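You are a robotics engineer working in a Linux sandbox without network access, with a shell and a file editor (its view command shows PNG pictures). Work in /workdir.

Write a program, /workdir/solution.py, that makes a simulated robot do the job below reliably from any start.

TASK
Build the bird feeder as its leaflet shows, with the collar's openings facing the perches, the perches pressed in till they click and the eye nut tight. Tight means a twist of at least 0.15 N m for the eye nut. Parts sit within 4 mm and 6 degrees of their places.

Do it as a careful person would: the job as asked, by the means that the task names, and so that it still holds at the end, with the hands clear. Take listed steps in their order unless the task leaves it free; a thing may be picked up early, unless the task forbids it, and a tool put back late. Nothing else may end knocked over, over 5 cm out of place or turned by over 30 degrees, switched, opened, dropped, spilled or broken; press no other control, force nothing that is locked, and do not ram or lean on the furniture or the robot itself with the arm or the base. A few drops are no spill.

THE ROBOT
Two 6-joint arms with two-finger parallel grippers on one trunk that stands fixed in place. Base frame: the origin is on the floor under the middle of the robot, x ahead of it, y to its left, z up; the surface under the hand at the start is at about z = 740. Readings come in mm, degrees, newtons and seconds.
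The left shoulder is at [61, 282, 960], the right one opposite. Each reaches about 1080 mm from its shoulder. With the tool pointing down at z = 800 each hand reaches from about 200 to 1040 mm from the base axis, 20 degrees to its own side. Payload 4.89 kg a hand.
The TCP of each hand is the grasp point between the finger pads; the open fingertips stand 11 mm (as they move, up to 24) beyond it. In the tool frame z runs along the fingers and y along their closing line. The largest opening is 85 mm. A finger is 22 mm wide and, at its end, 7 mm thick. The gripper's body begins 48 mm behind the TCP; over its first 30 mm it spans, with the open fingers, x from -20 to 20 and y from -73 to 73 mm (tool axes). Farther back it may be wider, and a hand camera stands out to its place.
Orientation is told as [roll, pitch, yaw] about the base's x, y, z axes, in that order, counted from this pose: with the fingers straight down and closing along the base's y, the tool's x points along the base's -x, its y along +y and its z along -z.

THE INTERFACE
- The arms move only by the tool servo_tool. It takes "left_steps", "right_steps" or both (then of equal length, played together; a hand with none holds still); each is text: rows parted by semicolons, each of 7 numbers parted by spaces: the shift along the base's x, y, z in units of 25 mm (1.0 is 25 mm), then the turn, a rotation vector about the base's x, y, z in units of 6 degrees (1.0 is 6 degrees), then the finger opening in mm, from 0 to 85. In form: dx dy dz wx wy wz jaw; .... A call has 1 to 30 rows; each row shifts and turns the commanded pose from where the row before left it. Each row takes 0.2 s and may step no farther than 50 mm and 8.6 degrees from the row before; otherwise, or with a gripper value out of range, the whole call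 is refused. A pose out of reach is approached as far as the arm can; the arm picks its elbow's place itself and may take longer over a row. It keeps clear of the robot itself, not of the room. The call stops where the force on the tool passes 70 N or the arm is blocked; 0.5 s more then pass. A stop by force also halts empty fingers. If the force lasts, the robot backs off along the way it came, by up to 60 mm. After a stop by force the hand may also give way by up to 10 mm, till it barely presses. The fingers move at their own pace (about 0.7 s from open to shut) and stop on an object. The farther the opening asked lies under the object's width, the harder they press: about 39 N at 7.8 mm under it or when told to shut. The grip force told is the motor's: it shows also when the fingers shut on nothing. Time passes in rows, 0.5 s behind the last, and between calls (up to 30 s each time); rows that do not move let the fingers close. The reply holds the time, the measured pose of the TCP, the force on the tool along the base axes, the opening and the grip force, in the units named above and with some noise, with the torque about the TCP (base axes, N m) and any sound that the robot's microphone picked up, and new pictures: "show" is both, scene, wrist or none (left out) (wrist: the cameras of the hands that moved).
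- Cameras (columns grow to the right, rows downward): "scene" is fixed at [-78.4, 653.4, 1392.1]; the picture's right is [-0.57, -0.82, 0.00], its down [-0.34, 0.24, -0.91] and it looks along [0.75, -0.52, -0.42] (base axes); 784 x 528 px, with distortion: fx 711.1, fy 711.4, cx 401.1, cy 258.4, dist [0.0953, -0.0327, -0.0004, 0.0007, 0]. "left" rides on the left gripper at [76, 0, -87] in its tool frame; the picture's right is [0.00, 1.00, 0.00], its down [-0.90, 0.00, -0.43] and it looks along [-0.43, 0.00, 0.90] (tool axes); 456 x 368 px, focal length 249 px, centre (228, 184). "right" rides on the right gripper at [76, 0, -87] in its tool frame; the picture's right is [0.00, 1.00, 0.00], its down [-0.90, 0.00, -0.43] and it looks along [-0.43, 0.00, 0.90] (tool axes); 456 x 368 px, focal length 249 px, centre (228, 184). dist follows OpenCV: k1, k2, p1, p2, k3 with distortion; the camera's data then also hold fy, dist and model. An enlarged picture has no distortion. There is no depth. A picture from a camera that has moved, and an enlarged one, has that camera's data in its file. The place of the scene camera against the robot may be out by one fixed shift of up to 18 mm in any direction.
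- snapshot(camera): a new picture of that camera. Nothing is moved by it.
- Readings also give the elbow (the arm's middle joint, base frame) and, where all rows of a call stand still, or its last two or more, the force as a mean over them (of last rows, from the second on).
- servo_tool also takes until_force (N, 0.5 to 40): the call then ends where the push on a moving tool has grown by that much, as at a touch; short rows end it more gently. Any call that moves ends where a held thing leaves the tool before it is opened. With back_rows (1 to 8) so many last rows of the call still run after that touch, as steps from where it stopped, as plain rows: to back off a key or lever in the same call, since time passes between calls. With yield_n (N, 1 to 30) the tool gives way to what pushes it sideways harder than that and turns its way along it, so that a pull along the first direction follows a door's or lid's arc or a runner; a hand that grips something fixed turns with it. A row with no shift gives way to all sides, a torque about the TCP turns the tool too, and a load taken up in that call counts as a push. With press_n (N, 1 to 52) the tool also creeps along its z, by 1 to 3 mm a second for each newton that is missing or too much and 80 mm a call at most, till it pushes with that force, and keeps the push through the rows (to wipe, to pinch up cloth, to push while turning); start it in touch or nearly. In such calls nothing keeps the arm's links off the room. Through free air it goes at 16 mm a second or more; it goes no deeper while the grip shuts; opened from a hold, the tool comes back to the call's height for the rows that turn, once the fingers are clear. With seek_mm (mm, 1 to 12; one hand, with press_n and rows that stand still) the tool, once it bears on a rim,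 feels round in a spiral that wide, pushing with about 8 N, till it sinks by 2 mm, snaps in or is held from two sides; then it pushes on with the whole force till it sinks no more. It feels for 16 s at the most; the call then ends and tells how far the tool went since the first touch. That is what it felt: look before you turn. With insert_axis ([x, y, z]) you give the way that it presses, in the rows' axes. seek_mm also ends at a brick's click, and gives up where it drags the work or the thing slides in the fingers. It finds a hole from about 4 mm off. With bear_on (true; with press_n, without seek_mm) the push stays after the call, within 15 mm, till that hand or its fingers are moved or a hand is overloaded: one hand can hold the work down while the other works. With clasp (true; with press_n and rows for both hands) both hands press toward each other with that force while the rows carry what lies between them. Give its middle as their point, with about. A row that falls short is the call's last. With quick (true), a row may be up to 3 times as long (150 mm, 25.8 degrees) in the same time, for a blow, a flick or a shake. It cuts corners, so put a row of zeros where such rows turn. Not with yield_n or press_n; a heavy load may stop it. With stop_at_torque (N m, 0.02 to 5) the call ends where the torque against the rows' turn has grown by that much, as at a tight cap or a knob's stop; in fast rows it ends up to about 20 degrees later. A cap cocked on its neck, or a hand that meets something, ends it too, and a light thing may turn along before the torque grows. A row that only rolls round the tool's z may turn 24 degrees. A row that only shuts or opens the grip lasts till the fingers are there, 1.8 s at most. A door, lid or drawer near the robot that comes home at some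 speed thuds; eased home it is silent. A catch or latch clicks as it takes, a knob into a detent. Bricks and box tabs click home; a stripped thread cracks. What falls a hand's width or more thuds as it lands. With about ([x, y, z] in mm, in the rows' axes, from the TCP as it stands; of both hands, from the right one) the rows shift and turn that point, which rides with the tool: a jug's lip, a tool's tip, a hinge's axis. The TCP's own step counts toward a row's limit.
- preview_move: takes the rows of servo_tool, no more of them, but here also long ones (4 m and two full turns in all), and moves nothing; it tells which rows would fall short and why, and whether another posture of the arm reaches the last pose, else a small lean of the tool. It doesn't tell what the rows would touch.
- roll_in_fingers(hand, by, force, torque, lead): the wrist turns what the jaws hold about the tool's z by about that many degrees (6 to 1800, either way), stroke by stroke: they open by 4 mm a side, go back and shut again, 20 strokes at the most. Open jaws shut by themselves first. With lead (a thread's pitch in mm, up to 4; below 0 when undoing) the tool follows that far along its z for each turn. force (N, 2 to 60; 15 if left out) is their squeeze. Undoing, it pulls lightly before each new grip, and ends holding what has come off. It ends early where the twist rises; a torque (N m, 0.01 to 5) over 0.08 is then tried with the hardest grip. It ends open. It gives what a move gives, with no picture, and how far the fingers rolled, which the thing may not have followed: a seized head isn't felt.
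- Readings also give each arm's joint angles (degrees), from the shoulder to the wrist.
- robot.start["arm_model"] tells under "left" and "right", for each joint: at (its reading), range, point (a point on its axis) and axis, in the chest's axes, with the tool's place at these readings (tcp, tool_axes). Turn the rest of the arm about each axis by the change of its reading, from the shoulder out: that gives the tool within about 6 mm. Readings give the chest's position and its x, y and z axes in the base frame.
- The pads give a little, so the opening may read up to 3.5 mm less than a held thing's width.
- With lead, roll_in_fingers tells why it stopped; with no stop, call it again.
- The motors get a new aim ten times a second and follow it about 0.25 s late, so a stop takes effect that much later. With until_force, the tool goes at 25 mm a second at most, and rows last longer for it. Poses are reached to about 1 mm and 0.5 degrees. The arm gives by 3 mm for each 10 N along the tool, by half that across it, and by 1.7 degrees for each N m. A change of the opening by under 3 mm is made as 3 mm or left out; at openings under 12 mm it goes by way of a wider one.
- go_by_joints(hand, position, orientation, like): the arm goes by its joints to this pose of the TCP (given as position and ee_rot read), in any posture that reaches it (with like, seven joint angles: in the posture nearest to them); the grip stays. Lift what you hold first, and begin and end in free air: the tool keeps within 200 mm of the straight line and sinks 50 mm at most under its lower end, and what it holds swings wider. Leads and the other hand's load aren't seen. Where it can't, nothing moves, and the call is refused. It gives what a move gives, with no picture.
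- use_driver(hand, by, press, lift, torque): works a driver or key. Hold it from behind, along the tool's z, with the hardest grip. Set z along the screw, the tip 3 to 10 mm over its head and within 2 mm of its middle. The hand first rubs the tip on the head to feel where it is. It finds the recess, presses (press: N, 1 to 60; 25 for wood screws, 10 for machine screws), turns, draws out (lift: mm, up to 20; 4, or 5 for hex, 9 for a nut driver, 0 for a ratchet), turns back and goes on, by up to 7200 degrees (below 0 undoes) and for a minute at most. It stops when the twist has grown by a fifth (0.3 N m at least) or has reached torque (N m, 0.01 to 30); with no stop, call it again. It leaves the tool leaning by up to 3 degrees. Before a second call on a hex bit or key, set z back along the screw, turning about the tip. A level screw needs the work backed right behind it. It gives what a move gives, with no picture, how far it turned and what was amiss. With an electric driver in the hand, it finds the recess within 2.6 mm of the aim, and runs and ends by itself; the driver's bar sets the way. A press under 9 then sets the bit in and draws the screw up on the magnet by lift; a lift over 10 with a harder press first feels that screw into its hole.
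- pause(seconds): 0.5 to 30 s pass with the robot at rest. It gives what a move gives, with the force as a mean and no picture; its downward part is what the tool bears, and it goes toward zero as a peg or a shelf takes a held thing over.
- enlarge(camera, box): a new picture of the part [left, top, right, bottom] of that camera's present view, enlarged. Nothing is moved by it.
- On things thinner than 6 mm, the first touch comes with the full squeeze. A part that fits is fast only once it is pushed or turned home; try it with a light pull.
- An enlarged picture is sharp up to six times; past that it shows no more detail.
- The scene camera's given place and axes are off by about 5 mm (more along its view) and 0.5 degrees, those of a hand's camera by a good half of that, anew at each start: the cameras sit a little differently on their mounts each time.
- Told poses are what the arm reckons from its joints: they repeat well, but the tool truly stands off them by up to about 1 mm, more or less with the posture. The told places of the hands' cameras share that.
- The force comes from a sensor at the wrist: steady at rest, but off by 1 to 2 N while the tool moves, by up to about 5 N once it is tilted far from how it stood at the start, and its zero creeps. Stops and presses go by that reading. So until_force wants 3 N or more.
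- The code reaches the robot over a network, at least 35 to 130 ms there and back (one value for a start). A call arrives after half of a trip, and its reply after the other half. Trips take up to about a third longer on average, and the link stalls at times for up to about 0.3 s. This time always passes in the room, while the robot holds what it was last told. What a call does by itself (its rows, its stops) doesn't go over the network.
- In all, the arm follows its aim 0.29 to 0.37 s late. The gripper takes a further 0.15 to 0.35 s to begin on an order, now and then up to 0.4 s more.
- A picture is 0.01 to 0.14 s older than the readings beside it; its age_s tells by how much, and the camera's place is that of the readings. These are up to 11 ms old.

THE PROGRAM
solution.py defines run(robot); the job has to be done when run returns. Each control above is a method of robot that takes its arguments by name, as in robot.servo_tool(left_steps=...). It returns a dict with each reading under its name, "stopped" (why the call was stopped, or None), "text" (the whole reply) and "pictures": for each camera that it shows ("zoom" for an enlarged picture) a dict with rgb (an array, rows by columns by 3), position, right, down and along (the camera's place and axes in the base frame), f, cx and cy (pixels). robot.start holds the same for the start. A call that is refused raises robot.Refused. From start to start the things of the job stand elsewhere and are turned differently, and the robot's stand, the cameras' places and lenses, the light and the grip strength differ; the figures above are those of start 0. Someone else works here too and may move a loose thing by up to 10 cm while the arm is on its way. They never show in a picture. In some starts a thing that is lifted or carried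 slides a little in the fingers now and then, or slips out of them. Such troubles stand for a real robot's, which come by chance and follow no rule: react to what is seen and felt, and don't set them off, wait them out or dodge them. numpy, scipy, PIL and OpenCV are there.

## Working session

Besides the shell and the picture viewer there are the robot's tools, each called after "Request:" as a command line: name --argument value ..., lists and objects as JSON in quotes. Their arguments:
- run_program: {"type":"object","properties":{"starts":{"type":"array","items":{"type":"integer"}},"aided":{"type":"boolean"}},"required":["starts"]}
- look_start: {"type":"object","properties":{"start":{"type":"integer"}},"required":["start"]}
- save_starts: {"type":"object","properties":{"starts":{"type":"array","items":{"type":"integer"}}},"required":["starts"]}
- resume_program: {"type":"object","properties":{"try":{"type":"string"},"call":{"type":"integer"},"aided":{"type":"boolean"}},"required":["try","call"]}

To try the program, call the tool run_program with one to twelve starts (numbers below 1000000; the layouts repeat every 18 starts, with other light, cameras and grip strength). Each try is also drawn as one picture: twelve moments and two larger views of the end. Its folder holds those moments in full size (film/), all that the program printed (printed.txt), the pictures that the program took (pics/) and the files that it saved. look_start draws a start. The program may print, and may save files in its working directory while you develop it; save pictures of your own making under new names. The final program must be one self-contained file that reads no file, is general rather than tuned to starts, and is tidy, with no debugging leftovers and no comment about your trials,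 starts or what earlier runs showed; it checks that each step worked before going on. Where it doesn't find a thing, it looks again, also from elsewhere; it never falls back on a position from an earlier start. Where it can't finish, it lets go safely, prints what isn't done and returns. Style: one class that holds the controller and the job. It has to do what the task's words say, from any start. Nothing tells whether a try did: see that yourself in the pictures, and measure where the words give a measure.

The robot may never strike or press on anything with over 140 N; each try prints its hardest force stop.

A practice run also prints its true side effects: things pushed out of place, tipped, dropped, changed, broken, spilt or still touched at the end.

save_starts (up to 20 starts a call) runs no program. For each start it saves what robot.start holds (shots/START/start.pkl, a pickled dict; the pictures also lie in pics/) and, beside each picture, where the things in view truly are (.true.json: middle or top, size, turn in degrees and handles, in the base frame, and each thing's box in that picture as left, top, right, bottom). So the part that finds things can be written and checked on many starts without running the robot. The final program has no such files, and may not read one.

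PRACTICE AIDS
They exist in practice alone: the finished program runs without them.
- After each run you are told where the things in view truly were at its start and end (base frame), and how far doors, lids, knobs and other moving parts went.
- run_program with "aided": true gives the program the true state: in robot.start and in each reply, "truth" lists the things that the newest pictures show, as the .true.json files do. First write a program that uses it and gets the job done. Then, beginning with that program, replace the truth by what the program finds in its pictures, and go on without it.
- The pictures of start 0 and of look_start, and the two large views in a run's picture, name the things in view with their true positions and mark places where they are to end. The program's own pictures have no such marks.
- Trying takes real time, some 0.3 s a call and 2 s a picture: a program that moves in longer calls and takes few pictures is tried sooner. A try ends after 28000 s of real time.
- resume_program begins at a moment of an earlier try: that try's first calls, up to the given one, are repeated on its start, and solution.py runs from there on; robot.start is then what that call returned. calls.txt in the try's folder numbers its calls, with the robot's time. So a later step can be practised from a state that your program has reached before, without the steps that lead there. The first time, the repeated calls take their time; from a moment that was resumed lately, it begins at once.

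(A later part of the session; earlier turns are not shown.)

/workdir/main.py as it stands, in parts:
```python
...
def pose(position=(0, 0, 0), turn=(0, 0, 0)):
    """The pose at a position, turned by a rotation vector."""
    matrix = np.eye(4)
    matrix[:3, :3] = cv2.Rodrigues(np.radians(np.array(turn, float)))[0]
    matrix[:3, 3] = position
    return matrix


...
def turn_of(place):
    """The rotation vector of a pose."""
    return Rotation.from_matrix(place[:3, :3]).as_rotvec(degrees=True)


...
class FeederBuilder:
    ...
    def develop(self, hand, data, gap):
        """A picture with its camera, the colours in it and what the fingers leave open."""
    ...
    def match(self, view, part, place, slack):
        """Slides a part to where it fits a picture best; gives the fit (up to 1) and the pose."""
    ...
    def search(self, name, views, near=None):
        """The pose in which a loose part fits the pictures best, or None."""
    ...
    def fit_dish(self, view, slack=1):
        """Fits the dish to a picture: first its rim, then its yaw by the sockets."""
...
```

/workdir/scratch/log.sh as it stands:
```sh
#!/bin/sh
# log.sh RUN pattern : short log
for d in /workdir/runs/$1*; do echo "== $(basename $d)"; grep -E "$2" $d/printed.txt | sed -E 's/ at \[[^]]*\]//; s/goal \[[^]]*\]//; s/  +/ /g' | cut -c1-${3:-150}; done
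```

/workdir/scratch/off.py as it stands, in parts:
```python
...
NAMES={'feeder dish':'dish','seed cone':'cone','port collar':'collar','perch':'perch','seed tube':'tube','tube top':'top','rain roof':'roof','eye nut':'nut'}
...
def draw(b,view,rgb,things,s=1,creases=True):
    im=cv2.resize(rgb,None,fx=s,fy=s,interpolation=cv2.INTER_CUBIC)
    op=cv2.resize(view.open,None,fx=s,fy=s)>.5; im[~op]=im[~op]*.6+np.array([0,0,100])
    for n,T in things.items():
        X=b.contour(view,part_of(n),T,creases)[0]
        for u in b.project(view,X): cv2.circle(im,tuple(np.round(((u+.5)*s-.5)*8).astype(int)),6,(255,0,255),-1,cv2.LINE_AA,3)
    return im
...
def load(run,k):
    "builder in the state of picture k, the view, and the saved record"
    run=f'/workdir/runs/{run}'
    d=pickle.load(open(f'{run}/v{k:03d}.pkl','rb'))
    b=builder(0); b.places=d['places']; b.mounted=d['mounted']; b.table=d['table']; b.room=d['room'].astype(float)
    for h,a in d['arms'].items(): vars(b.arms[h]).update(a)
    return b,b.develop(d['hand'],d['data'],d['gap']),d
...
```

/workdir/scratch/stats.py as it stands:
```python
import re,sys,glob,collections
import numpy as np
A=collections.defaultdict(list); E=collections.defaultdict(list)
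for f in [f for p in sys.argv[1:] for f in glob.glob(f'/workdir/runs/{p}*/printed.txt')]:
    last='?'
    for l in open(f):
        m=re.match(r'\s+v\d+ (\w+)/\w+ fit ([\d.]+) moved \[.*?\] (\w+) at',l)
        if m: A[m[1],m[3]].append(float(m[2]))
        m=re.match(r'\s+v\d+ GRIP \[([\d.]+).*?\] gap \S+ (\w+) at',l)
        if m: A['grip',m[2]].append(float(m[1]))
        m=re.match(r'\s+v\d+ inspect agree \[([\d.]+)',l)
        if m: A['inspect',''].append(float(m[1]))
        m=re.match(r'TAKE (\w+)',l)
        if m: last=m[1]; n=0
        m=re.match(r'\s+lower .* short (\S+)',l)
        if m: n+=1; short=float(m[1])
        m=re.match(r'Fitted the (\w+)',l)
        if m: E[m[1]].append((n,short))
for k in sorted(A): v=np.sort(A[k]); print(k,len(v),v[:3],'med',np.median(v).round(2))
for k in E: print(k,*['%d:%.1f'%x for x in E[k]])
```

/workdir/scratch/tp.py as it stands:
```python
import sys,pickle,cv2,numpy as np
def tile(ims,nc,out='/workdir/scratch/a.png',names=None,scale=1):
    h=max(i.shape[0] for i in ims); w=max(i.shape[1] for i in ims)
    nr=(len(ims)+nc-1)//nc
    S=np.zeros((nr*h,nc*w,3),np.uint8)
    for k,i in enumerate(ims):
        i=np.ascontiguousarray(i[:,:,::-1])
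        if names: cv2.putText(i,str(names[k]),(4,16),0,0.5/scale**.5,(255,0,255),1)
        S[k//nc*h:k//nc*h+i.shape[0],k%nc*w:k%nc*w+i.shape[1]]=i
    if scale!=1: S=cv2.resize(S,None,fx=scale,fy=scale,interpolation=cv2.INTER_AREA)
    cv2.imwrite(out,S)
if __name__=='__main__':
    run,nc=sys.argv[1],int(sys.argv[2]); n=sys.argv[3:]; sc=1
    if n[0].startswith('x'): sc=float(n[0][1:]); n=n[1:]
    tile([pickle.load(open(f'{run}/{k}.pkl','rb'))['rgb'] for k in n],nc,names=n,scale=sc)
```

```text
truly, at the start (base frame, mm): feeder dish middle [836.0, -224.0, 829.0], turned -104.0 degrees; seed cone middle [688.0, -207.0, 754.0], turned 86.0 degrees; port collar middle [730.0, -67.0, 760.0], turned 135.0 degrees; seed tube middle [978.0, -291.0, 790.0], turned -159.0 degrees; tube top middle [752.0, 92.0, 747.0], turned -49.0 degrees; rain roof middle [796.0, -480.0, 758.0], turned 153.0 degrees; perch middle [872.0, -28.0, 764.0], turned 14.0 degrees; perch middle [940.0, -10.0, 764.0], turned 14.0 degrees; eye nut middle [664.0, 27.0, 749.0], turned -18.0 degrees
truly, at the end (base frame, mm): feeder dish middle [838.0, -225.0, 829.0], turned -102.0 degrees; seed cone middle [839.0, -226.0, 760.0], turned 88.0 degrees; port collar middle [838.0, -226.0, 766.0], turned 78.0 degrees; seed tube middle [838.0, -226.0, 824.0], turned -157.0 degrees; rain roof middle [837.0, -225.0, 889.0], turned 159.0 degrees; perch middle [850.0, -168.0, 768.0], turned 77.0 degrees; perch middle [826.0, -282.0, 768.0], turned 78.0 degrees; eye nut middle [838.0, -225.0, 929.0], turned 167.0 degrees
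                                                                                                                                                                                                                                                                                                                                                                                                                                                                                                                                                                                                                                                                                                                                                                                                                                                                                                                                                                                                                                                                                                                                                                                                                                                                                                                                                                                                                                                                                                                                                                                                                                                                                                                                                                                                                                                                                                                                                                                                                                                                                                                                                                                                                                                                                                                                                                                                                                                                                                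                                                                                                  .

start 110: the program ran to its end; ended at 781 s after 424 calls; force stops 0; side effects: none; picture: runs/022_start110/film.png
truly, at the start (base frame, mm): feeder dish middle [856.0, -78.0, 829.0], turned -50.0 degrees; seed cone middle [798.0, 95.0, 754.0], turned 32.0 degrees; port collar middle [688.0, 24.0, 760.0], turned -164.0 degrees; seed tube middle [1022.0, -116.0, 790.0], turned -91.0 degrees; tube top middle [995.0, 106.0, 747.0], turned -87.0 degrees; rain roof middle [834.0, -386.0, 758.0], turned 74.0 degrees; perch middle [760.0, 221.0, 764.0], turned -37.0 degrees; perch middle [816.0, 180.0, 764.0], turned -37.0 degrees; eye nut middle [714.0, -221.0, 749.0], turned 8.0 degrees; perch block middle [788.0, 200.0, 748.0], turned -127.0 degrees; fountain top middle [775.0, -635.0, 750.0], turned 0.0 degrees
truly, at the end (base frame, mm): feeder dish middle [852.0, -89.0, 829.0], turned -51.0 degrees; seed cone middle [853.0, -88.0, 760.0], turned 34.0 degrees; port collar middle [852.0, -88.0, 766.0], turned 131.0 degrees; seed tube middle [852.0, -89.0, 824.0], turned -92.0 degrees; tube top middle [852.0, -89.0, 873.0], turned -88.0 degrees; rain roof middle [853.0, -88.0, 889.0], turned 65.0 degrees; perch middle [815.0, -44.0, 768.0], turned -51.0 degrees; perch middle [889.0, -133.0, 768.0], turned -51.0 degrees; eye nut middle [853.0, -88.0, 929.0], turned 16.0 degrees
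                                                                                                                                                                                                                                                                                                                                                                                                                                                                                                                                                                                                                                                                                                                                                                                                                                                                                                                                                                                                                                                                                                                                                                                                                                                                                                                                                                                                                                                                                                                                                                                                                                                                                                                                                                                                                                                                                                                                                                                                                                                                                                                                                                                                                                                                                                                                                                                                                                                                                                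                                                                                                  .

start 111: the program ran to its end; ended at 800 s after 444 calls; force stops 0; side effects: none; picture: runs/022_start111/film.png
truly, at the start (base frame, mm): feeder dish middle [881.0, -103.0, 829.0], turned 121.0 degrees; seed cone middle [825.0, 60.0, 754.0], turned 33.0 degrees; port collar middle [697.0, 136.0, 760.0], turned 61.0 degrees; seed tube middle [723.0, -45.0, 790.0], turned 155.0 degrees; tube top middle [968.0, 101.0, 747.0], turned 4.0 degrees; rain roof middle [764.0, -335.0, 758.0], turned -61.0 degrees; perch middle [799.0, 154.0, 764.0], turned -6.0 degrees; perch middle [868.0, 147.0, 764.0], turned -6.0 degrees; eye nut middle [667.0, -203.0, 748.0], turned -87.0 degrees; perch block middle [833.0, 150.0, 748.0], turned -96.0 degrees
truly, at the end (base frame, mm): feeder dish middle [869.0, -157.0, 829.0], turned 119.0 degrees; seed cone middle [869.0, -157.0, 760.0], turned 31.0 degrees; port collar middle [869.0, -157.0, 766.0], turned 120.0 degrees; seed tube middle [869.0, -157.0, 824.0], turned 153.0 degrees; tube top middle [869.0, -157.0, 873.0], turned 2.0 degrees; rain roof middle [869.0, -157.0, 889.0], turned -68.0 degrees; perch middle [897.0, -207.0, 768.0], turned -60.0 degrees; perch middle [841.0, -106.0, 768.0], turned -60.0 degrees; eye nut middle [868.0, -157.0, 929.0], turned 174.0 degrees
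                                                                                                                                                                                                                                                                                                                                                                                                                                                                                                                                                                                                                                                                                                                                                                                                                                                                                                                                                                                                                                                                                                                                                                                                                                                                                                                                                                                                                                                                                                                                                                                                                                                                                                                                                                                                                                                                                                                                                                                                                                                                                                                                                                                                                                                                                                                                                                                                                                                                                                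                                                                                                  .
```

```bash
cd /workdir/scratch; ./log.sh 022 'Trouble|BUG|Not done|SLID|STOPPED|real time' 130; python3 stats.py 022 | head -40
```

```text
== 022_start100
 SLID 3.2 nut yaw 117.1 tilt 1.5 ERR [ 0.9 2.5 -3.8] dyaw 0.1 truetilt 0
real time 1304
== 022_start101
 STOPPED stopped in row 7 (left hand): the held thing left the tool; the commanded pose is now the measured one
Trouble: the perch 1 slipped out of the fingers.
Trouble: the perch 1 does not look as expected.
Trouble: the perch 1 does not look as expected.
Trouble: the perch 1 does not look as expected.
real time 1488
== 022_start102
real time 1268
== 022_start103
 SLID 1.7 cone yaw 0.0 tilt 0.4 ERR [-0.2 -0.1 -0.9] dyaw -25.0 truetilt 0
 SLID 3.7 tube yaw -0.0 tilt 1.7 ERR [-0.2 0.5 -1. ] dyaw -0.0 truetilt 2
real time 1482
== 022_start104
 STOPPED stopped in row 4 (left hand): the held thing left the tool; the commanded pose is now the measured one
Trouble: the cone slipped out of the fingers.
 STOPPED stopped in row 9 (left hand): the held thing left the tool; the commanded pose is now the measured one
Trouble: the cone slipped out of the fingers.
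real time 1298
== 022_start105
Trouble: the collar is not where it was.
real time 1292
== 022_start106
 SLID 2.2 cone yaw -0.0 tilt 1.3 ERR [ 1.2 1.1 -0.7] dyaw -14.0 truetilt 1
 SLID 10.7 collar yaw 84.5 tilt 0.1 ERR [ 0.3 -0.2 -0.9] dyaw -0.5 truetilt 0
Trouble: the collar slid in the fingers.
 STOPPED stopped in row 8 (right hand): the held thing left the tool; the commanded pose is now the measured one
Trouble: the tube slipped out of the fingers.
real time 1422
== 022_start107
Trouble: the collar is not where it was.
 SLID 3.3 roof yaw -0.0 tilt 0.4 ERR [-0.5 1. -1.3] dyaw -23.0 truetilt 0
real time 1385
== 022_start108
 SLID 9.8 tube yaw -0.0 tilt 0.4 ERR [ 0.2 -0.2 -0.5] dyaw -22.0 truetilt 0
Trouble: the tube slid in the fingers.
 STOPPED stopped in row 5 (left hand): the held thing left the tool; the commanded pose is now the measured one
Trouble: the top slipped out of the fingers.
real time 1389
== 022_start109
 SLID 2.3 cone yaw -0.0 tilt 1.2 ERR [ 1.9 -0.3 -0.4] dyaw 3.0 truetilt 0
Trouble: the top is not where it was.
real time 1344
== 022_start110
 STOPPED stopped in row 4 (right hand): the held thing left the tool; the commanded pose is now the measured one
Trouble: the roof slipped out of the fingers.
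 STOPPED stopped in row 7 (right hand): the held thing left the tool; the commanded pose is now the measured one
Trouble: the nut slipped out of the fingers.
real time 1349
== 022_start111
Trouble: the views of the dish do not agree.
Trouble: the views of the dish do not agree.
Trouble: the views of the dish do not agree.
 SLID 3.2 cone yaw -0.1 tilt 2.4 ERR [ 0.5 1.3 -1.7] dyaw -34.1 truetilt 2
real time 1391
('calibrate', 'dish') 51 [0.57 0.59 0.62] med 0.93
('grip', 'collar') 25 [0.35 0.77 0.78] med 0.85
('grip', 'cone') 26 [0.57 0.64 0.67] med 0.91
('grip', 'nut') 38 [0.59 0.63 0.68] med 0.88
('grip', 'perch') 50 [0.63 0.63 0.65] med 0.96
('grip', 'roof') 25 [0.57 0.66 0.75] med 0.86
('grip', 'top') 24 [0.97 0.97 0.98] med 0.99
('grip', 'tube') 28 [0.41 0.55 0.59] med 0.75
('inspect', '') 53 [0.93 0.94 0.94] med 0.97
('measure', 'collar') 36 [0.78 0.82 0.83] med 0.92
('measure', 'cone') 14 [0.92 0.97 0.97] med 0.98
('measure', 'nut') 76 [0.67 0.7  0.72] med 0.89
('measure', 'perch') 60 [0.04 0.08 0.09] med 0.95
('measure', 'roof') 13 [0.93 0.93 0.94] med 0.95
('measure', 'top') 14 [0.83 0.89 0.92] med 0.97
('measure', 'tube') 18 [0.6  0.76 0.78] med 0.86
('take', 'collar') 18 [0.08 0.21 0.75] med 0.86
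('take', 'cone') 14 [0.9  0.91 0.95] med 0.96
('take', 'dish') 7 [0.93 0.95 0.95] med 0.96
('take', 'nut') 26 [0.78 0.79 0.81] med 0.91
('take', 'perch') 27 [0.79 0.8  0.8 ] med 0.92
('take', 'roof') 13 [0.81 0.81 0.82] med 0.84
('take', 'top') 14 [0.   0.97 0.97] med 0.98
('take', 'tube') 16 [0.57 0.6  0.71] med 0.76
cone 1:0.1 1:-1.1 1:-0.4 1:-0.8 1:-1.1 1:-1.1 1:-0.7 2:-1.4 1:-1.3 1:-0.5 1:-0.4 1:-1.0
collar 1:-0.6 1:-1.7 3:1.4 1:-0.4 1:-0.6 1:-0.2 1:1.2 5:-0.3 7:1.1 1:-0.0 7:3.9 1:-0.8
perch 2:0.5 2:1.3 2:1.0 2:1.0 3:1.7 2:2.3 2:0.8 2:1.6 2:0.3 2:0.6 2:1.0 2:0.9 4:2.2 2:2.2 2:1.0 2:1.2 2:0.3 2:1.8 2:0.3 2:1.8 7:1.2 2:2.4 2:0.5 2:1.1
tube 1:-1.0 1:-0.6 7:3.5 1:-0.2 1:-1.2 1:-0.2 2:-1.1 1:-0.7 3:-0.4 1:-0.2 2:-0.4 1:-0.2
top 1:-2.1 1:-1.0 3:-0.9 1:-0.8 1:-1.6 1:-1.2 6:-1.4 2:-1.5 2:-1.5 1:-1.3 2:-0.9 1:-1.6
roof 1:-1.1 1:-1.0 1:-1.3 1:-1.5 1:-1.0 1:-1.4 1:-0.8 1:-1.7 2:-1.5 1:-1.5 1:-1.2 1:-0.7
nut 1:-1.1 1:-1.3 5:-0.3 1:-1.4 1:-1.0 1:-1.7 1:-1.9 1:-0.7 1:-2.9 1:-1.8 1:-1.6 1:-1.2
```

```bash
cd /workdir/runs; for d in 022_*; do echo "$d clicks $(grep -c CLICK $d/printed.txt) $(grep 'screw press' $d/printed.txt | tail -1) | first: $(grep 'screw press' $d/printed.txt | head -1 | cut -c16-)"; done
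```

```text
022_start100 clicks 2    screw press 18 z 948.6 yaw 6.1 tz 0.34 gap 5.2  | first: 8 z 956.1 yaw -100.6 tz 0.03 gap 4.8 
022_start101 clicks 2    screw press 16 z 947.9 yaw -43.7 tz 0.33 gap 5.2  | first: 8 z 955.5 yaw -107.5 tz 0.02 gap 4.8 
022_start102 clicks 2    screw press 15 z 948.1 yaw -14.1 tz 0.35 gap 5.3  | first: 8 z 956.2 yaw -108.8 tz 0.01 gap 4.8 
022_start103 clicks 2    screw press 17 z 948.9 yaw 9.3 tz 0.32 gap 5.2  | first: 8 z 956.3 yaw -104.2 tz 0.04 gap 4.8 
022_start104 clicks 2    screw press 17 z 947.8 yaw -15.1 tz 0.34 gap 5.0  | first: 8 z 954.7 yaw -147.8 tz 0.02 gap 4.7 
022_start105 clicks 2    screw press 17 z 947.6 yaw -15.9 tz 0.3 gap 5.3  | first: 8 z 955.1 yaw -109.3 tz 0.04 gap 4.9 
022_start106 clicks 2    screw press 18 z 948.1 yaw 13.8 tz 0.34 gap 5.2  | first: 8 z 955.2 yaw -102.3 tz 0.03 gap 4.9 
022_start107 clicks 2    screw press 19 z 947.9 yaw 3.9 tz 0.35 gap 5.2  | first: 8 z 955.1 yaw -107.6 tz 0.01 gap 4.8 
022_start108 clicks 2    screw press 16 z 947.5 yaw 30.9 tz 0.32 gap 5.1  | first: 8 z 955.5 yaw -95.1 tz 0.02 gap 4.8 
022_start109 clicks 2    screw press 15 z 948.7 yaw -13.4 tz 0.33 gap 5.1  | first: 8 z 955.1 yaw -110.8 tz 0.03 gap 4.8 
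022_start110 clicks 2    screw press 18 z 947.7 yaw 15.3 tz 0.31 gap 5.1  | first: 8 z 956.0 yaw -102.2 tz 0.01 gap 4.8 
022_start111 clicks 2    screw press 17 z 948.5 yaw -6.4 tz 0.32 gap 5.0  | first: 8 z 955.1 yaw -106.9 tz 0.03 gap 4.7 
```

```bash
cd /workdir/runs; sed -E 's/  +/ /g' 022_start111/printed.txt | cut -c1-170 | head -22; echo; sed -E 's/  +/ /g' 022_start101/printed.txt | cut -c1-170 | sed -n '/TAKE perch 1/,/Fitted the perch 1/p' | head -50
```

```text
survey dish(881,-101)U cone(821,63)U collar(697,140)U perch 1(867,146)U perch 2(794,161)U tube(723,-45)U top(969,106)U roof(762,-333)U nut(685,-199)L 585
 v010 calibrate/calibrate fit 0.91 moved [ 2.6 -0.2 4. ] dish at [ 882.1 -102.6 833. ] yaw -59.3 tilt 0.3 ERR [1.1 0.4 4. ] dyaw -0.3 truetilt 0
 v010 calibrate/calibrate fit 0.91 moved [0.1 0.2 0. ] dish at [ 882.1 -102.4 829. ] yaw -59.3 tilt 0.3 ERR [1.1 0.6 0. ] dyaw -0.3 truetilt 0
calib left [ 1.4 -1.5 3.5] [-0.09, -0.32, 0.04] table 740.0
 v015 calibrate/calibrate fit 0.57 moved [3. 3.9 1.3] dish at [ 879.6 -100.5 830.3] yaw -58.2 tilt 0.7 ERR [-1.4 2.5 1.3] dyaw 0.8 truetilt 0
Trouble: the views of the dish do not agree.
 at call 40 picture 16 ['calibrate', 'calibrate']
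 v020 calibrate/calibrate fit 0.59 moved [2.6 3.8 2.9] dish at [ 879.7 -100.3 831.9] yaw -57.9 tilt 0.7 ERR [-1.3 2.7 2.9] dyaw 1.1 truetilt 0
Trouble: the views of the dish do not agree.
 at call 51 picture 21 ['calibrate', 'calibrate']
 v025 calibrate/calibrate fit 0.62 moved [2.6 4.1 2.7] dish at [ 883.4 -103. 831.7] yaw -58.7 tilt 0.8 ERR [2.4 0. 2.7] dyaw 0.3 truetilt 0
Trouble: the views of the dish do not agree.
 at call 64 picture 26 ['calibrate', 'calibrate']
 v030 calibrate/calibrate fit 0.93 moved [4.3 2.2 1.7] dish at [ 881. -101.9 830.7] yaw -58.8 tilt 0.1 ERR [-0. 1.1 1.7] dyaw 0.2 truetilt 0
 v030 calibrate/calibrate fit 0.93 moved [0.1 0.2 0. ] dish at [ 880.9 -101.8 829. ] yaw -59.0 tilt 0.3 ERR [-0.1 1.2 0. ] dyaw 0.0 truetilt 0
calib right [-2.5 -2.2 9.3] [-0.12, 0.14, 0.1] table 740.0
 v032 measure/fit_resting fit 0.97 moved [ 1. 0.4 -7.3] nut at [ 667.5 -201.5 741.5] yaw -176.2 tilt 109.5 ERR [ 0.5 1.5 -6.5] dyaw 0.8 truetilt 110
 v033 measure/fit_resting fit 0.76 moved [-0.9 -0.2 -1.3] nut at [ 666.7 -201.6 747.6] yaw -179.1 tilt 109.3 ERR [-0.3 1.4 -0.4] dyaw -2.1 truetilt 110
 MEASURED right nut at [ 666.7 -201.6 747.6] yaw -179.1 tilt 109.3 ERR [-0.3 1.4 -0.4] dyaw -2.1 truetilt 110
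 MEASURED right dish at [ 881.1 -101.4 829.9] yaw -58.9 tilt 0.1 ERR [0.1 1.6 0.9] dyaw 0.1 truetilt 0
TAKE dish right cost 0.6 [ 0. -30. 15.] goal [ 870. -160. 740.] call 84 t 122.9
 v036 take/take fit 0.95 moved [ 0. -0.1 -0.7] dish at [ 881.1 -101.7 829.1] yaw -59.0 tilt 0.2 ERR [0.1 1.3 0.1] dyaw -0.0 truetilt 0

TAKE perch 1 left cost 3.1 [ -0. -30. -74.8] goal [ 805.5 -189.6 751.1] call 141 t 248.3
 v049 take/take fit 0.91 moved [ 0.6 -1.2 -0.8] perch at [848.5 73.4 762.5] yaw 15.1 tilt 0.1 ERR [ 0.5 0.4 -1.5] dyaw 0.1 truetilt 0
 v050 GRIP [0.96] gap 14.0 perch at [847.5 74.5 781. ] yaw 15.2 tilt 0.0 ERR [-0.5 1.5 -1. ] dyaw 0.2 truetilt 0
 HEARD thud call 150
 STOPPED stopped in row 7 (left hand): the held thing left the tool; the commanded pose is now the measured one
Trouble: the perch 1 slipped out of the fingers.
 at call 150 picture 51 ['mount', 'insert', 'travel', 'move', 'check_hold']
 MEASURED right dish at [ 859.5 -168.6 829. ] yaw 21.0 tilt 0.0 ERR [-1.5 1.4 -0. ] dyaw -0.0 truetilt 0
 v054 measure/fit_resting fit 0.04 moved [-2.1 -2.2 -0. ] perch at [938. 101. 746.6] yaw -170.8 tilt 90.9 ERR [ 23. 10. -17.4] dyaw -5.8 truetilt 0
 v055 measure/fit_resting fit 0.12 moved [-1.7 -2.2 2.2] perch at [936.1 100.6 748.7] yaw -176.5 tilt 91.3 ERR [ 21.1 9.6 -15.3] dyaw -11.5 truetilt 0
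Trouble: the perch 1 does not look as expected.
 at call 163 picture 56 ['mount', 'fetch', 'decide', 'measure', 'measure']
 MEASURED right dish at [ 859.5 -168.9 829.1] yaw 20.7 tilt 0.0 ERR [-1.5 1.1 0.1] dyaw -0.3 truetilt 0
 v058 measure/fit_resting fit 0.34 moved [2. 0.5 0.3] perch at [939.2 95. 747. ] yaw -164.3 tilt 90.6 ERR [ 24.2 4. -17. ] dyaw 0.7 truetilt 0
 v059 measure/fit_resting fit 0.16 moved [ 1.2 -5.3 0.3] perch at [939.8 93.3 746. ] yaw -178.2 tilt 93.7 ERR [ 24.8 2.3 -18. ] dyaw -13.2 truetilt 0
Trouble: the perch 1 does not look as expected.
 at call 176 picture 60 ['mount', 'fetch', 'decide', 'measure', 'measure']
 MEASURED right dish at [ 859.7 -168.4 829. ] yaw 20.9 tilt 0.0 ERR [-1.3 1.6 -0. ] dyaw -0.1 truetilt 0
 v062 measure/fit_resting fit 0.08 moved [-1.6 -6.4 -1.4] perch at [933. 92.7 746.4] yaw 170.3 tilt 87.2 ERR [ 18. 1.7 -17.6] dyaw -24.7 truetilt 0
 v063 measure/fit_resting fit 0.09 moved [-2.3 -0.8 3.3] perch at [930.7 91.8 750.4] yaw 167.7 tilt 89.5 ERR [ 15.7 0.8 -13.6] dyaw -27.3 truetilt 0
Trouble: the perch 1 does not look as expected.
 at call 189 picture 64 ['mount', 'fetch', 'decide', 'measure', 'measure']
 MEASURED right dish at [ 859.9 -168.8 829.5] yaw 20.9 tilt 0.0 ERR [-1.1 1.2 0.5] dyaw -0.1 truetilt 0
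survey dish(859,-168)U perch 1(640,-15)L perch 2(913,94)U tube(1040,-269)U top(699,159)U roof(804,-384)U nut(739,29)L 603
 v074 measure/fit_resting fit 0.91 moved [1.4 0.6 1.9] perch at [659.6 -15.4 745.4] yaw 2.5 tilt 101.0 ERR [ 0.6 0.6 -4.6] dyaw 1.5 truetilt 109
 v075 measure/fit_resting fit 0.96 moved [0.7 0.3 8.1] perch at [659.3 -15.1 749.1] yaw 2.5 tilt 108.9 ERR [ 0.3 0.9 -0.9] dyaw 1.5 truetilt 109
 MEASURED left perch at [659.3 -15.1 749.1] yaw 2.5 tilt 108.9 ERR [ 0.3 0.9 -0.9] dyaw 1.5 truetilt 109
TAKE perch 1 left cost 4.3 [ 0. 0. -177.3] goal [747. -70. 756.2] call 220 t 400.5
 v076 take/take fit 1.00 moved [-0.6 -0.6 -0.7] perch at [658.7 -15.7 748.5] yaw 2.4 tilt 108.9 ERR [-0.3 0.3 -1.5] dyaw 1.4 truetilt 109
 v077 GRIP [0.98] gap 60.0 perch at [659.2 -14.6 766.4] yaw 2.5 tilt 108.9 ERR [ 1.2 0.4 -0.6] dyaw -1.5 truetilt 108
 lower [718.4 -70.1] short 0.3 [ 0. -0.2 1.4]
 v079 measure/fit_resting fit 0.99 moved [ 0.5 -0.1 -2. ] perch at [735.3 -68.6 745.2] yaw -179.3 tilt 89.1 ERR [ 0.3 1.4 -1.8] dyaw 0.7 truetilt 90
 v080 measure/fit_resting fit 0.99 moved [-0.1 -0. -1.1] perch at [735.2 -68.6 745.9] yaw -179.4 tilt 89.7 ERR [ 0.2 1.4 -1.1] dyaw 0.6 truetilt 90
 MEASURED left perch at [735.2 -68.6 745.9] yaw -179.4 tilt 89.7 ERR [ 0.2 1.4 -1.1] dyaw 0.6 truetilt 90
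TAKE perch 1 left cost 4.7 [ 0. -44. 0.6] goal [ 805.7 -189.4 751.5] call 240 t 438.2
 v081 take/take fit 0.98 moved [ 0.3 -0.3 0.1] perch at [735.5 -68.9 745.9] yaw -179.5 tilt 89.9 ERR [ 0.5 1.1 -1.1] dyaw 0.5 truetilt 90
 v082 GRIP [0.88] gap 60.0 perch at [735.2 -68.4 763.5] yaw -179.4 tilt 89.7 ERR [ 0.2 0.6 -1.5] dyaw 1.6 truetilt 90
 v083 GRIP [0.95] gap 60.0 perch at [ 805. -189.7 812.5] yaw 21.1 tilt 0.2 ERR [ 1. 0.3 -0.5] dyaw 0.1 truetilt 1
 lower [ 792. -195.4] short -0.0 [-0.2 0.9 0.5]
 v088 inspect agree [0.96, 0.95, 0.95, 0.95]
 INSPECT left [-58.3 0. 10.8] rel yaw 0.6 perch at [ 805.4 -188.5 769.2] yaw 20.8 tilt 0.4 ERR [0.4 1.5 0.2] dyaw -0.2 truetilt 0
 lower [ 803. -182.3] short 0.5 [-2.1 -0.1 1.6]
 HEARD snap call 278
 CLICK at [22.1, -0.7]
Fitted the perch 1.
```

```bash
cd /workdir/scratch; cat t_cal3.py | head -40; cat > t_cal4.py <<'E'
from off import *
b,v,d=load('022_start111',11); print(d['stack'])
ims=[]
b.arms['right'].correction=pose()
for k in range(12,16):
    _,_,d=load('022_start111',k); b.places=d['places']
    v=b.develop(d['hand'],d['data'],d['gap']); T,a=b.fit_dish(v,6); print(k,d['stack'][-3:],T[:3,3],turn_of(T),a)
    ims.append(draw(b,v,d['data']['rgb'],{'dish':T}))
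tile(ims,4,scale=.9)
E
python3 t_cal4.py
```

```text
from off import *
run='019_start7'
b,v,d=load(run,13); hand=v.hand; b.arms[hand].correction=pose(); b.table=740.
ims=[paint(v)]
place=b.match(v,PARTS['dish'],b.places['dish'],12)[1]; print(place[:3,3])
place=b.resting(PARTS['dish'],(0,0,0),yaw_of(place),place[:3,3])
ims.append(draw(b,v,d['data']['rgb'],{'dish':place},1))
for ws in [(6,),(6,4,3),(6,4,3,2),(3,2,1.2,.8,.6)]:
    P,ag=b.fit([v],PARTS['dish'],place,(6,6,6,.6,.6,8),pose(),ws); print(ws,P[:3,3],turn_of(P),ag)
    ims.append(draw(b,v,d['data']['rgb'],{'dish':P},1))
tile(ims,3,scale=1.1)
['_run_code', 'calibrate', 'calibrate', 'find', 'spot']
12 ['calibrate', 'calibrate', 'close_up'] [879.37 -96.92 748.9 ] [  0.03   0.03 -58.86] 0.9679140942692757
13 ['calibrate', 'calibrate', 'close_up'] [877.35 -95.16 745.61] [  0.04  -0.1  -59.11] 0.8821066570578864
14 ['calibrate', 'calibrate', 'close_up'] [877.06 -97.22 740.68] [  0.94  -2.7  -60.53] 0.3833573091625023
15 ['calibrate', 'calibrate', 'close_up'] [ 877.49 -105.08  748.41] [  0.16  -0.08 -58.96] 0.9680730759258002
```

View /workdir/scratch/a.png

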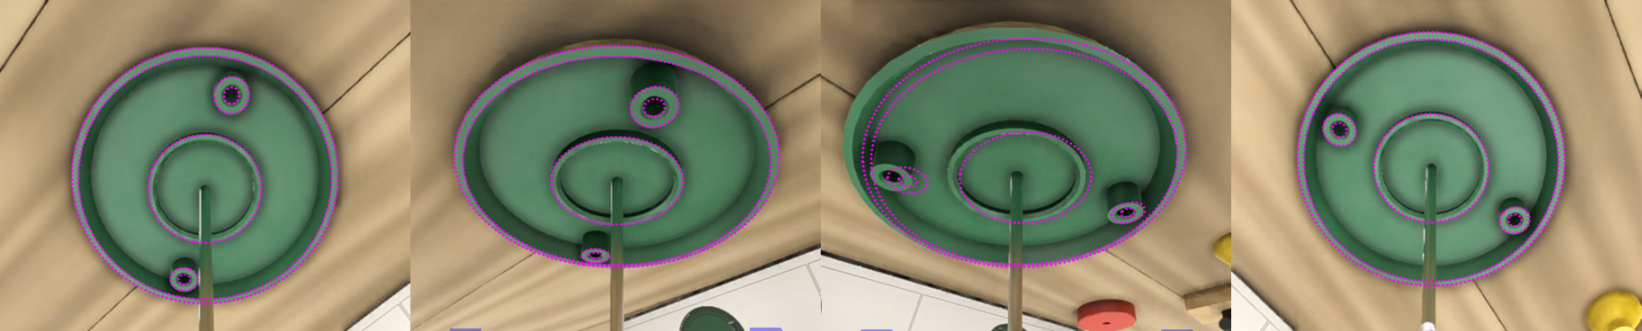

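```bash
cd /workdir/scratch; cat > drops.py <<'E'
from off import *
import re,os
for run in sorted(glob.glob('/workdir/runs/%s*'%sys.argv[1])):
    L=open(run+'/printed.txt').read().split('\n')
    for i,l in enumerate(L):
        m=re.match(r'Trouble: the (\w+).* slipped',l)
        if not m: continue
        n=m.group(1); k=int(re.search(r'picture (\d+)',L[i+1]).group(1)); where=L[i+1].split('[')[1]
        take=[x for x in L[:i] if x.startswith('TAKE')][-1]
        before=pickle.load(open(f'{run}/v{k-1:03d}.pkl','rb')); after=None
        for j in range(k,k+14):
            if not os.path.exists(f'{run}/v{j:03d}.pkl'): break
            d=pickle.load(open(f'{run}/v{j:03d}.pkl','rb')); t=[(t['centre'],t['tilt']) for t in d['truth'] if NAMES.get(t['name'])==n]
            if len(t)>(n=='perch'): after=t; break
        print(os.path.basename(run),n,'thud' if 'thud' in ' '.join(L[i-3:i]) else '',where.replace("'",'')[:50],[t['centre'] for t in before['truth'] if NAMES.get(t['name'])==n],'->',after,'goal',take.split('goal')[1].split('call')[0])
E
python3 drops.py 02[02]; python3 drops.py 01[89]; for s in 101 104 106 108 110; do grep -n -B1 -A0 'left the tool' ../runs/022_start$s/calls.txt | cut -c1-260; done | head -30
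```

```text
020_start20 nut  mount, fetch, lift, move, check_hold] [[712.0, -222.0, 749.0]] -> [([716.0, -220.0, 749.0], 109)] goal  [ 760. -250.  740.] 
020_start20 nut  mount, insert, travel, move, check_hold] [[756.0, -246.0, 779.0]] -> [([755.0, -246.0, 761.0], 0)] goal  [850.2 -89.8 913.8] 
020_start22 top  mount, fetch, lift, move, check_hold] [[692.0, 161.0, 747.0]] -> [([690.0, 166.0, 747.0], 0)] goal  [ 860.4 -119.8  866.1] 
020_start26 dish  place_dish, set_down, travel, move, check_hold] [[832.0, -51.0, 829.0]] -> [([833.0, -52.0, 829.0], 0)] goal  [810. -20. 740.] 
022_start101 perch thud mount, insert, travel, move, check_hold] [[848.0, 73.0, 782.0], [915.0, 91.0, 764.0]] -> [([659.0, -16.0, 750.0], 109), ([915.0, 91.0, 764.0], 0)] goal  [ 805.5 -189.6  751.1] 
022_start104 cone  mount, insert, travel, move, check_hold] [[710.0, -24.0, 771.0]] -> [([702.0, -22.0, 754.0], 0)] goal  [851.4  90.9 747. ] 
022_start104 cone thud mount, insert, travel, move, check_hold] [[702.0, -21.0, 771.0]] -> [([852.0, 89.0, 760.0], 0)] goal  [850.8  91.  746.1] 
022_start106 tube thud mount, insert, travel, move, check_hold] [[898.0, -247.0, 808.0]] -> [([962.0, -225.0, 765.0], 90)] goal  [851.4 -89.8 773.6] 
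022_start108 top  mount, fetch, lift, move, check_hold] [[916.0, 159.0, 747.0]] -> [([914.0, 152.0, 747.0], 0)] goal  [811.2   9.6 866.1] 
022_start110 roof  mount, insert, travel, move, check_hold] [[834.0, -385.0, 777.0]] -> [([831.0, -384.0, 758.0], 0)] goal  [851.2 -90.8 870.8] 
022_start110 nut  mount, fetch, set_down, travel, move, check_hold] [[714.0, -221.0, 767.0]] -> [([731.0, -248.0, 749.0], 109)] goal  [ 760. -250.  740.] Traceback (most recent call last):
  File "/workdir/scratch/drops.py", line 8, in <module>
    n=m.group(1); k=int(re.search(r'picture (\d+)',L[i+1]).group(1)); where=L[i+1].split('[')[1]
                        ^^^^^^^^^^^^^^^^^^^^^^^^^^^^^^^^^^^^^^^^
AttributeError: 'NoneType' object has no attribute 'group'
```

```bash
cd /workdir/scratch; python3 - <<'E'
from off import *
for run,name,ks in (('022_start106','seed tube',(80,90,100,110,120)),('021_start44','seed tube',(96,104,112,120))):
    for k in ks:
        try: d=pickle.load(open(f'/workdir/runs/{run}/v{k:03d}.pkl','rb'))
        except: continue
        print(run,k,[(t['centre'],t['tilt'],t['yaw']) for t in d['truth'] if t['name']==name])
print([t for t in d['truth']][:1])
E
for s in 31 32 36; do grep -E 'measure/fit' ../runs/021_start$s/printed.txt | grep -E 'truetilt (180|88|89|90)' | head -4 | cut -c1-150; done
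```

```text
022_start106 80 [([760.0, -236.0, 765.0], 90, 90.0)]
022_start106 90 [([853.0, -90.0, 824.0], 0, -8.0)]
022_start106 100 [([853.0, -90.0, 824.0], 0, -8.0)]
022_start106 110 [([853.0, -90.0, 824.0], 0, -8.0)]
021_start44 96 [([767.0, -184.0, 765.0], 90, -120.0)]
021_start44 104 [([809.0, -20.0, 993.0], 0, 174.0)]
021_start44 112 [([809.0, -19.0, 824.0], 0, 174.0)]
021_start44 120 [([809.0, -19.0, 824.0], 0, 174.0)]
[{'name': 'feeder dish', 'centre': [810.0, -19.0, 829.0], 'size': [156.0, 156.0, 178.0], 'yaw': -132.0, 'tilt': 0, 'foot_top_z': [740.0, 918.0]}]
   v051 measure/fit_resting fit 0.21 moved [ 0.3 -0.9 -3.2] collar at [879.  112.4 766.3] yaw 158.5 tilt 88.5 ERR [252.  149.4   6.3] dyaw -12.5 truet
   v052 measure/fit_resting fit 0.12 moved [ 0.  -0.2 -2.7] collar at [879.  112.3 766.2] yaw 158.3 tilt 90.1 ERR [252.  149.3   6.2] dyaw -12.7 truet
   v055 measure/fit_resting fit 0.16 moved [-0.  -1.   0.7] collar at [858.5 108.1 768.9] yaw 37.3 tilt 91.9 ERR [231.5 145.1   8.9] dyaw -43.7 trueti
   v056 measure/fit_resting fit 0.11 moved [ 0.3 -0.6  0.1] collar at [858.6 107.7 768.3] yaw 37.9 tilt 92.1 ERR [231.6 144.7   8.3] dyaw -43.1 trueti
   v040 measure/fit_resting fit 0.26 moved [-3.4  1.2  2.7] collar at [ 940.4 -137.3  762.7] yaw 0.0 tilt 0.0 ERR [ 5.4 -2.3 -6.3] dyaw 10.0 truetilt 
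   v041 measure/fit_resting fit 0.34 moved [ 3.1 -0.2 -1.5] collar at [ 943.5 -137.5  758.5] yaw 0.0 tilt 0.0 ERR [  8.5  -2.5 -10.5] dyaw 10.0 trueti
   v044 measure/fit_resting fit 0.88 moved [ 2.1 -1.6 -3.2] collar at [ 935.2 -135.4  766.4] yaw -12.2 tilt 88.1 ERR [ 0.2 -0.4 -2.6] dyaw -2.2 trueti
   v045 measure/fit_resting fit 0.89 moved [-0.1  0.3 -3. ] collar at [ 935.  -135.2  766.7] yaw -12.4 tilt 87.6 ERR [ 0.  -0.2 -2.3] dyaw -2.4 trueti
   v048 measure/fit_resting fit 0.88 moved [-4.9 -1.9 10.1] perch at [778.1 171.2 756.8] yaw 172.5 tilt 90.7 ERR [ 3.1  1.2 -6.2] dyaw -0.5 truetilt 9
   v049 measure/fit_resting fit 0.74 moved [-2.8 -0.3  9.2] perch at [775.6 170.9 759. ] yaw 172.7 tilt 80.6 ERR [ 0.6  0.9 -4. ] dyaw -0.3 truetilt 9
   v051 measure/fit_resting fit 0.99 moved [ 0.1  0.5 13. ] perch at [776.3 170.2 759.9] yaw 172.8 tilt 90.0 ERR [ 1.3  0.2 -3.1] dyaw -0.2 truetilt 9
   v052 measure/fit_resting fit 0.59 moved [-0.8  0.2  6.2] perch at [776.  170.1 757.3] yaw 173.4 tilt 76.3 ERR [ 1.   0.1 -5.7] dyaw 0.4 truetilt 90
```

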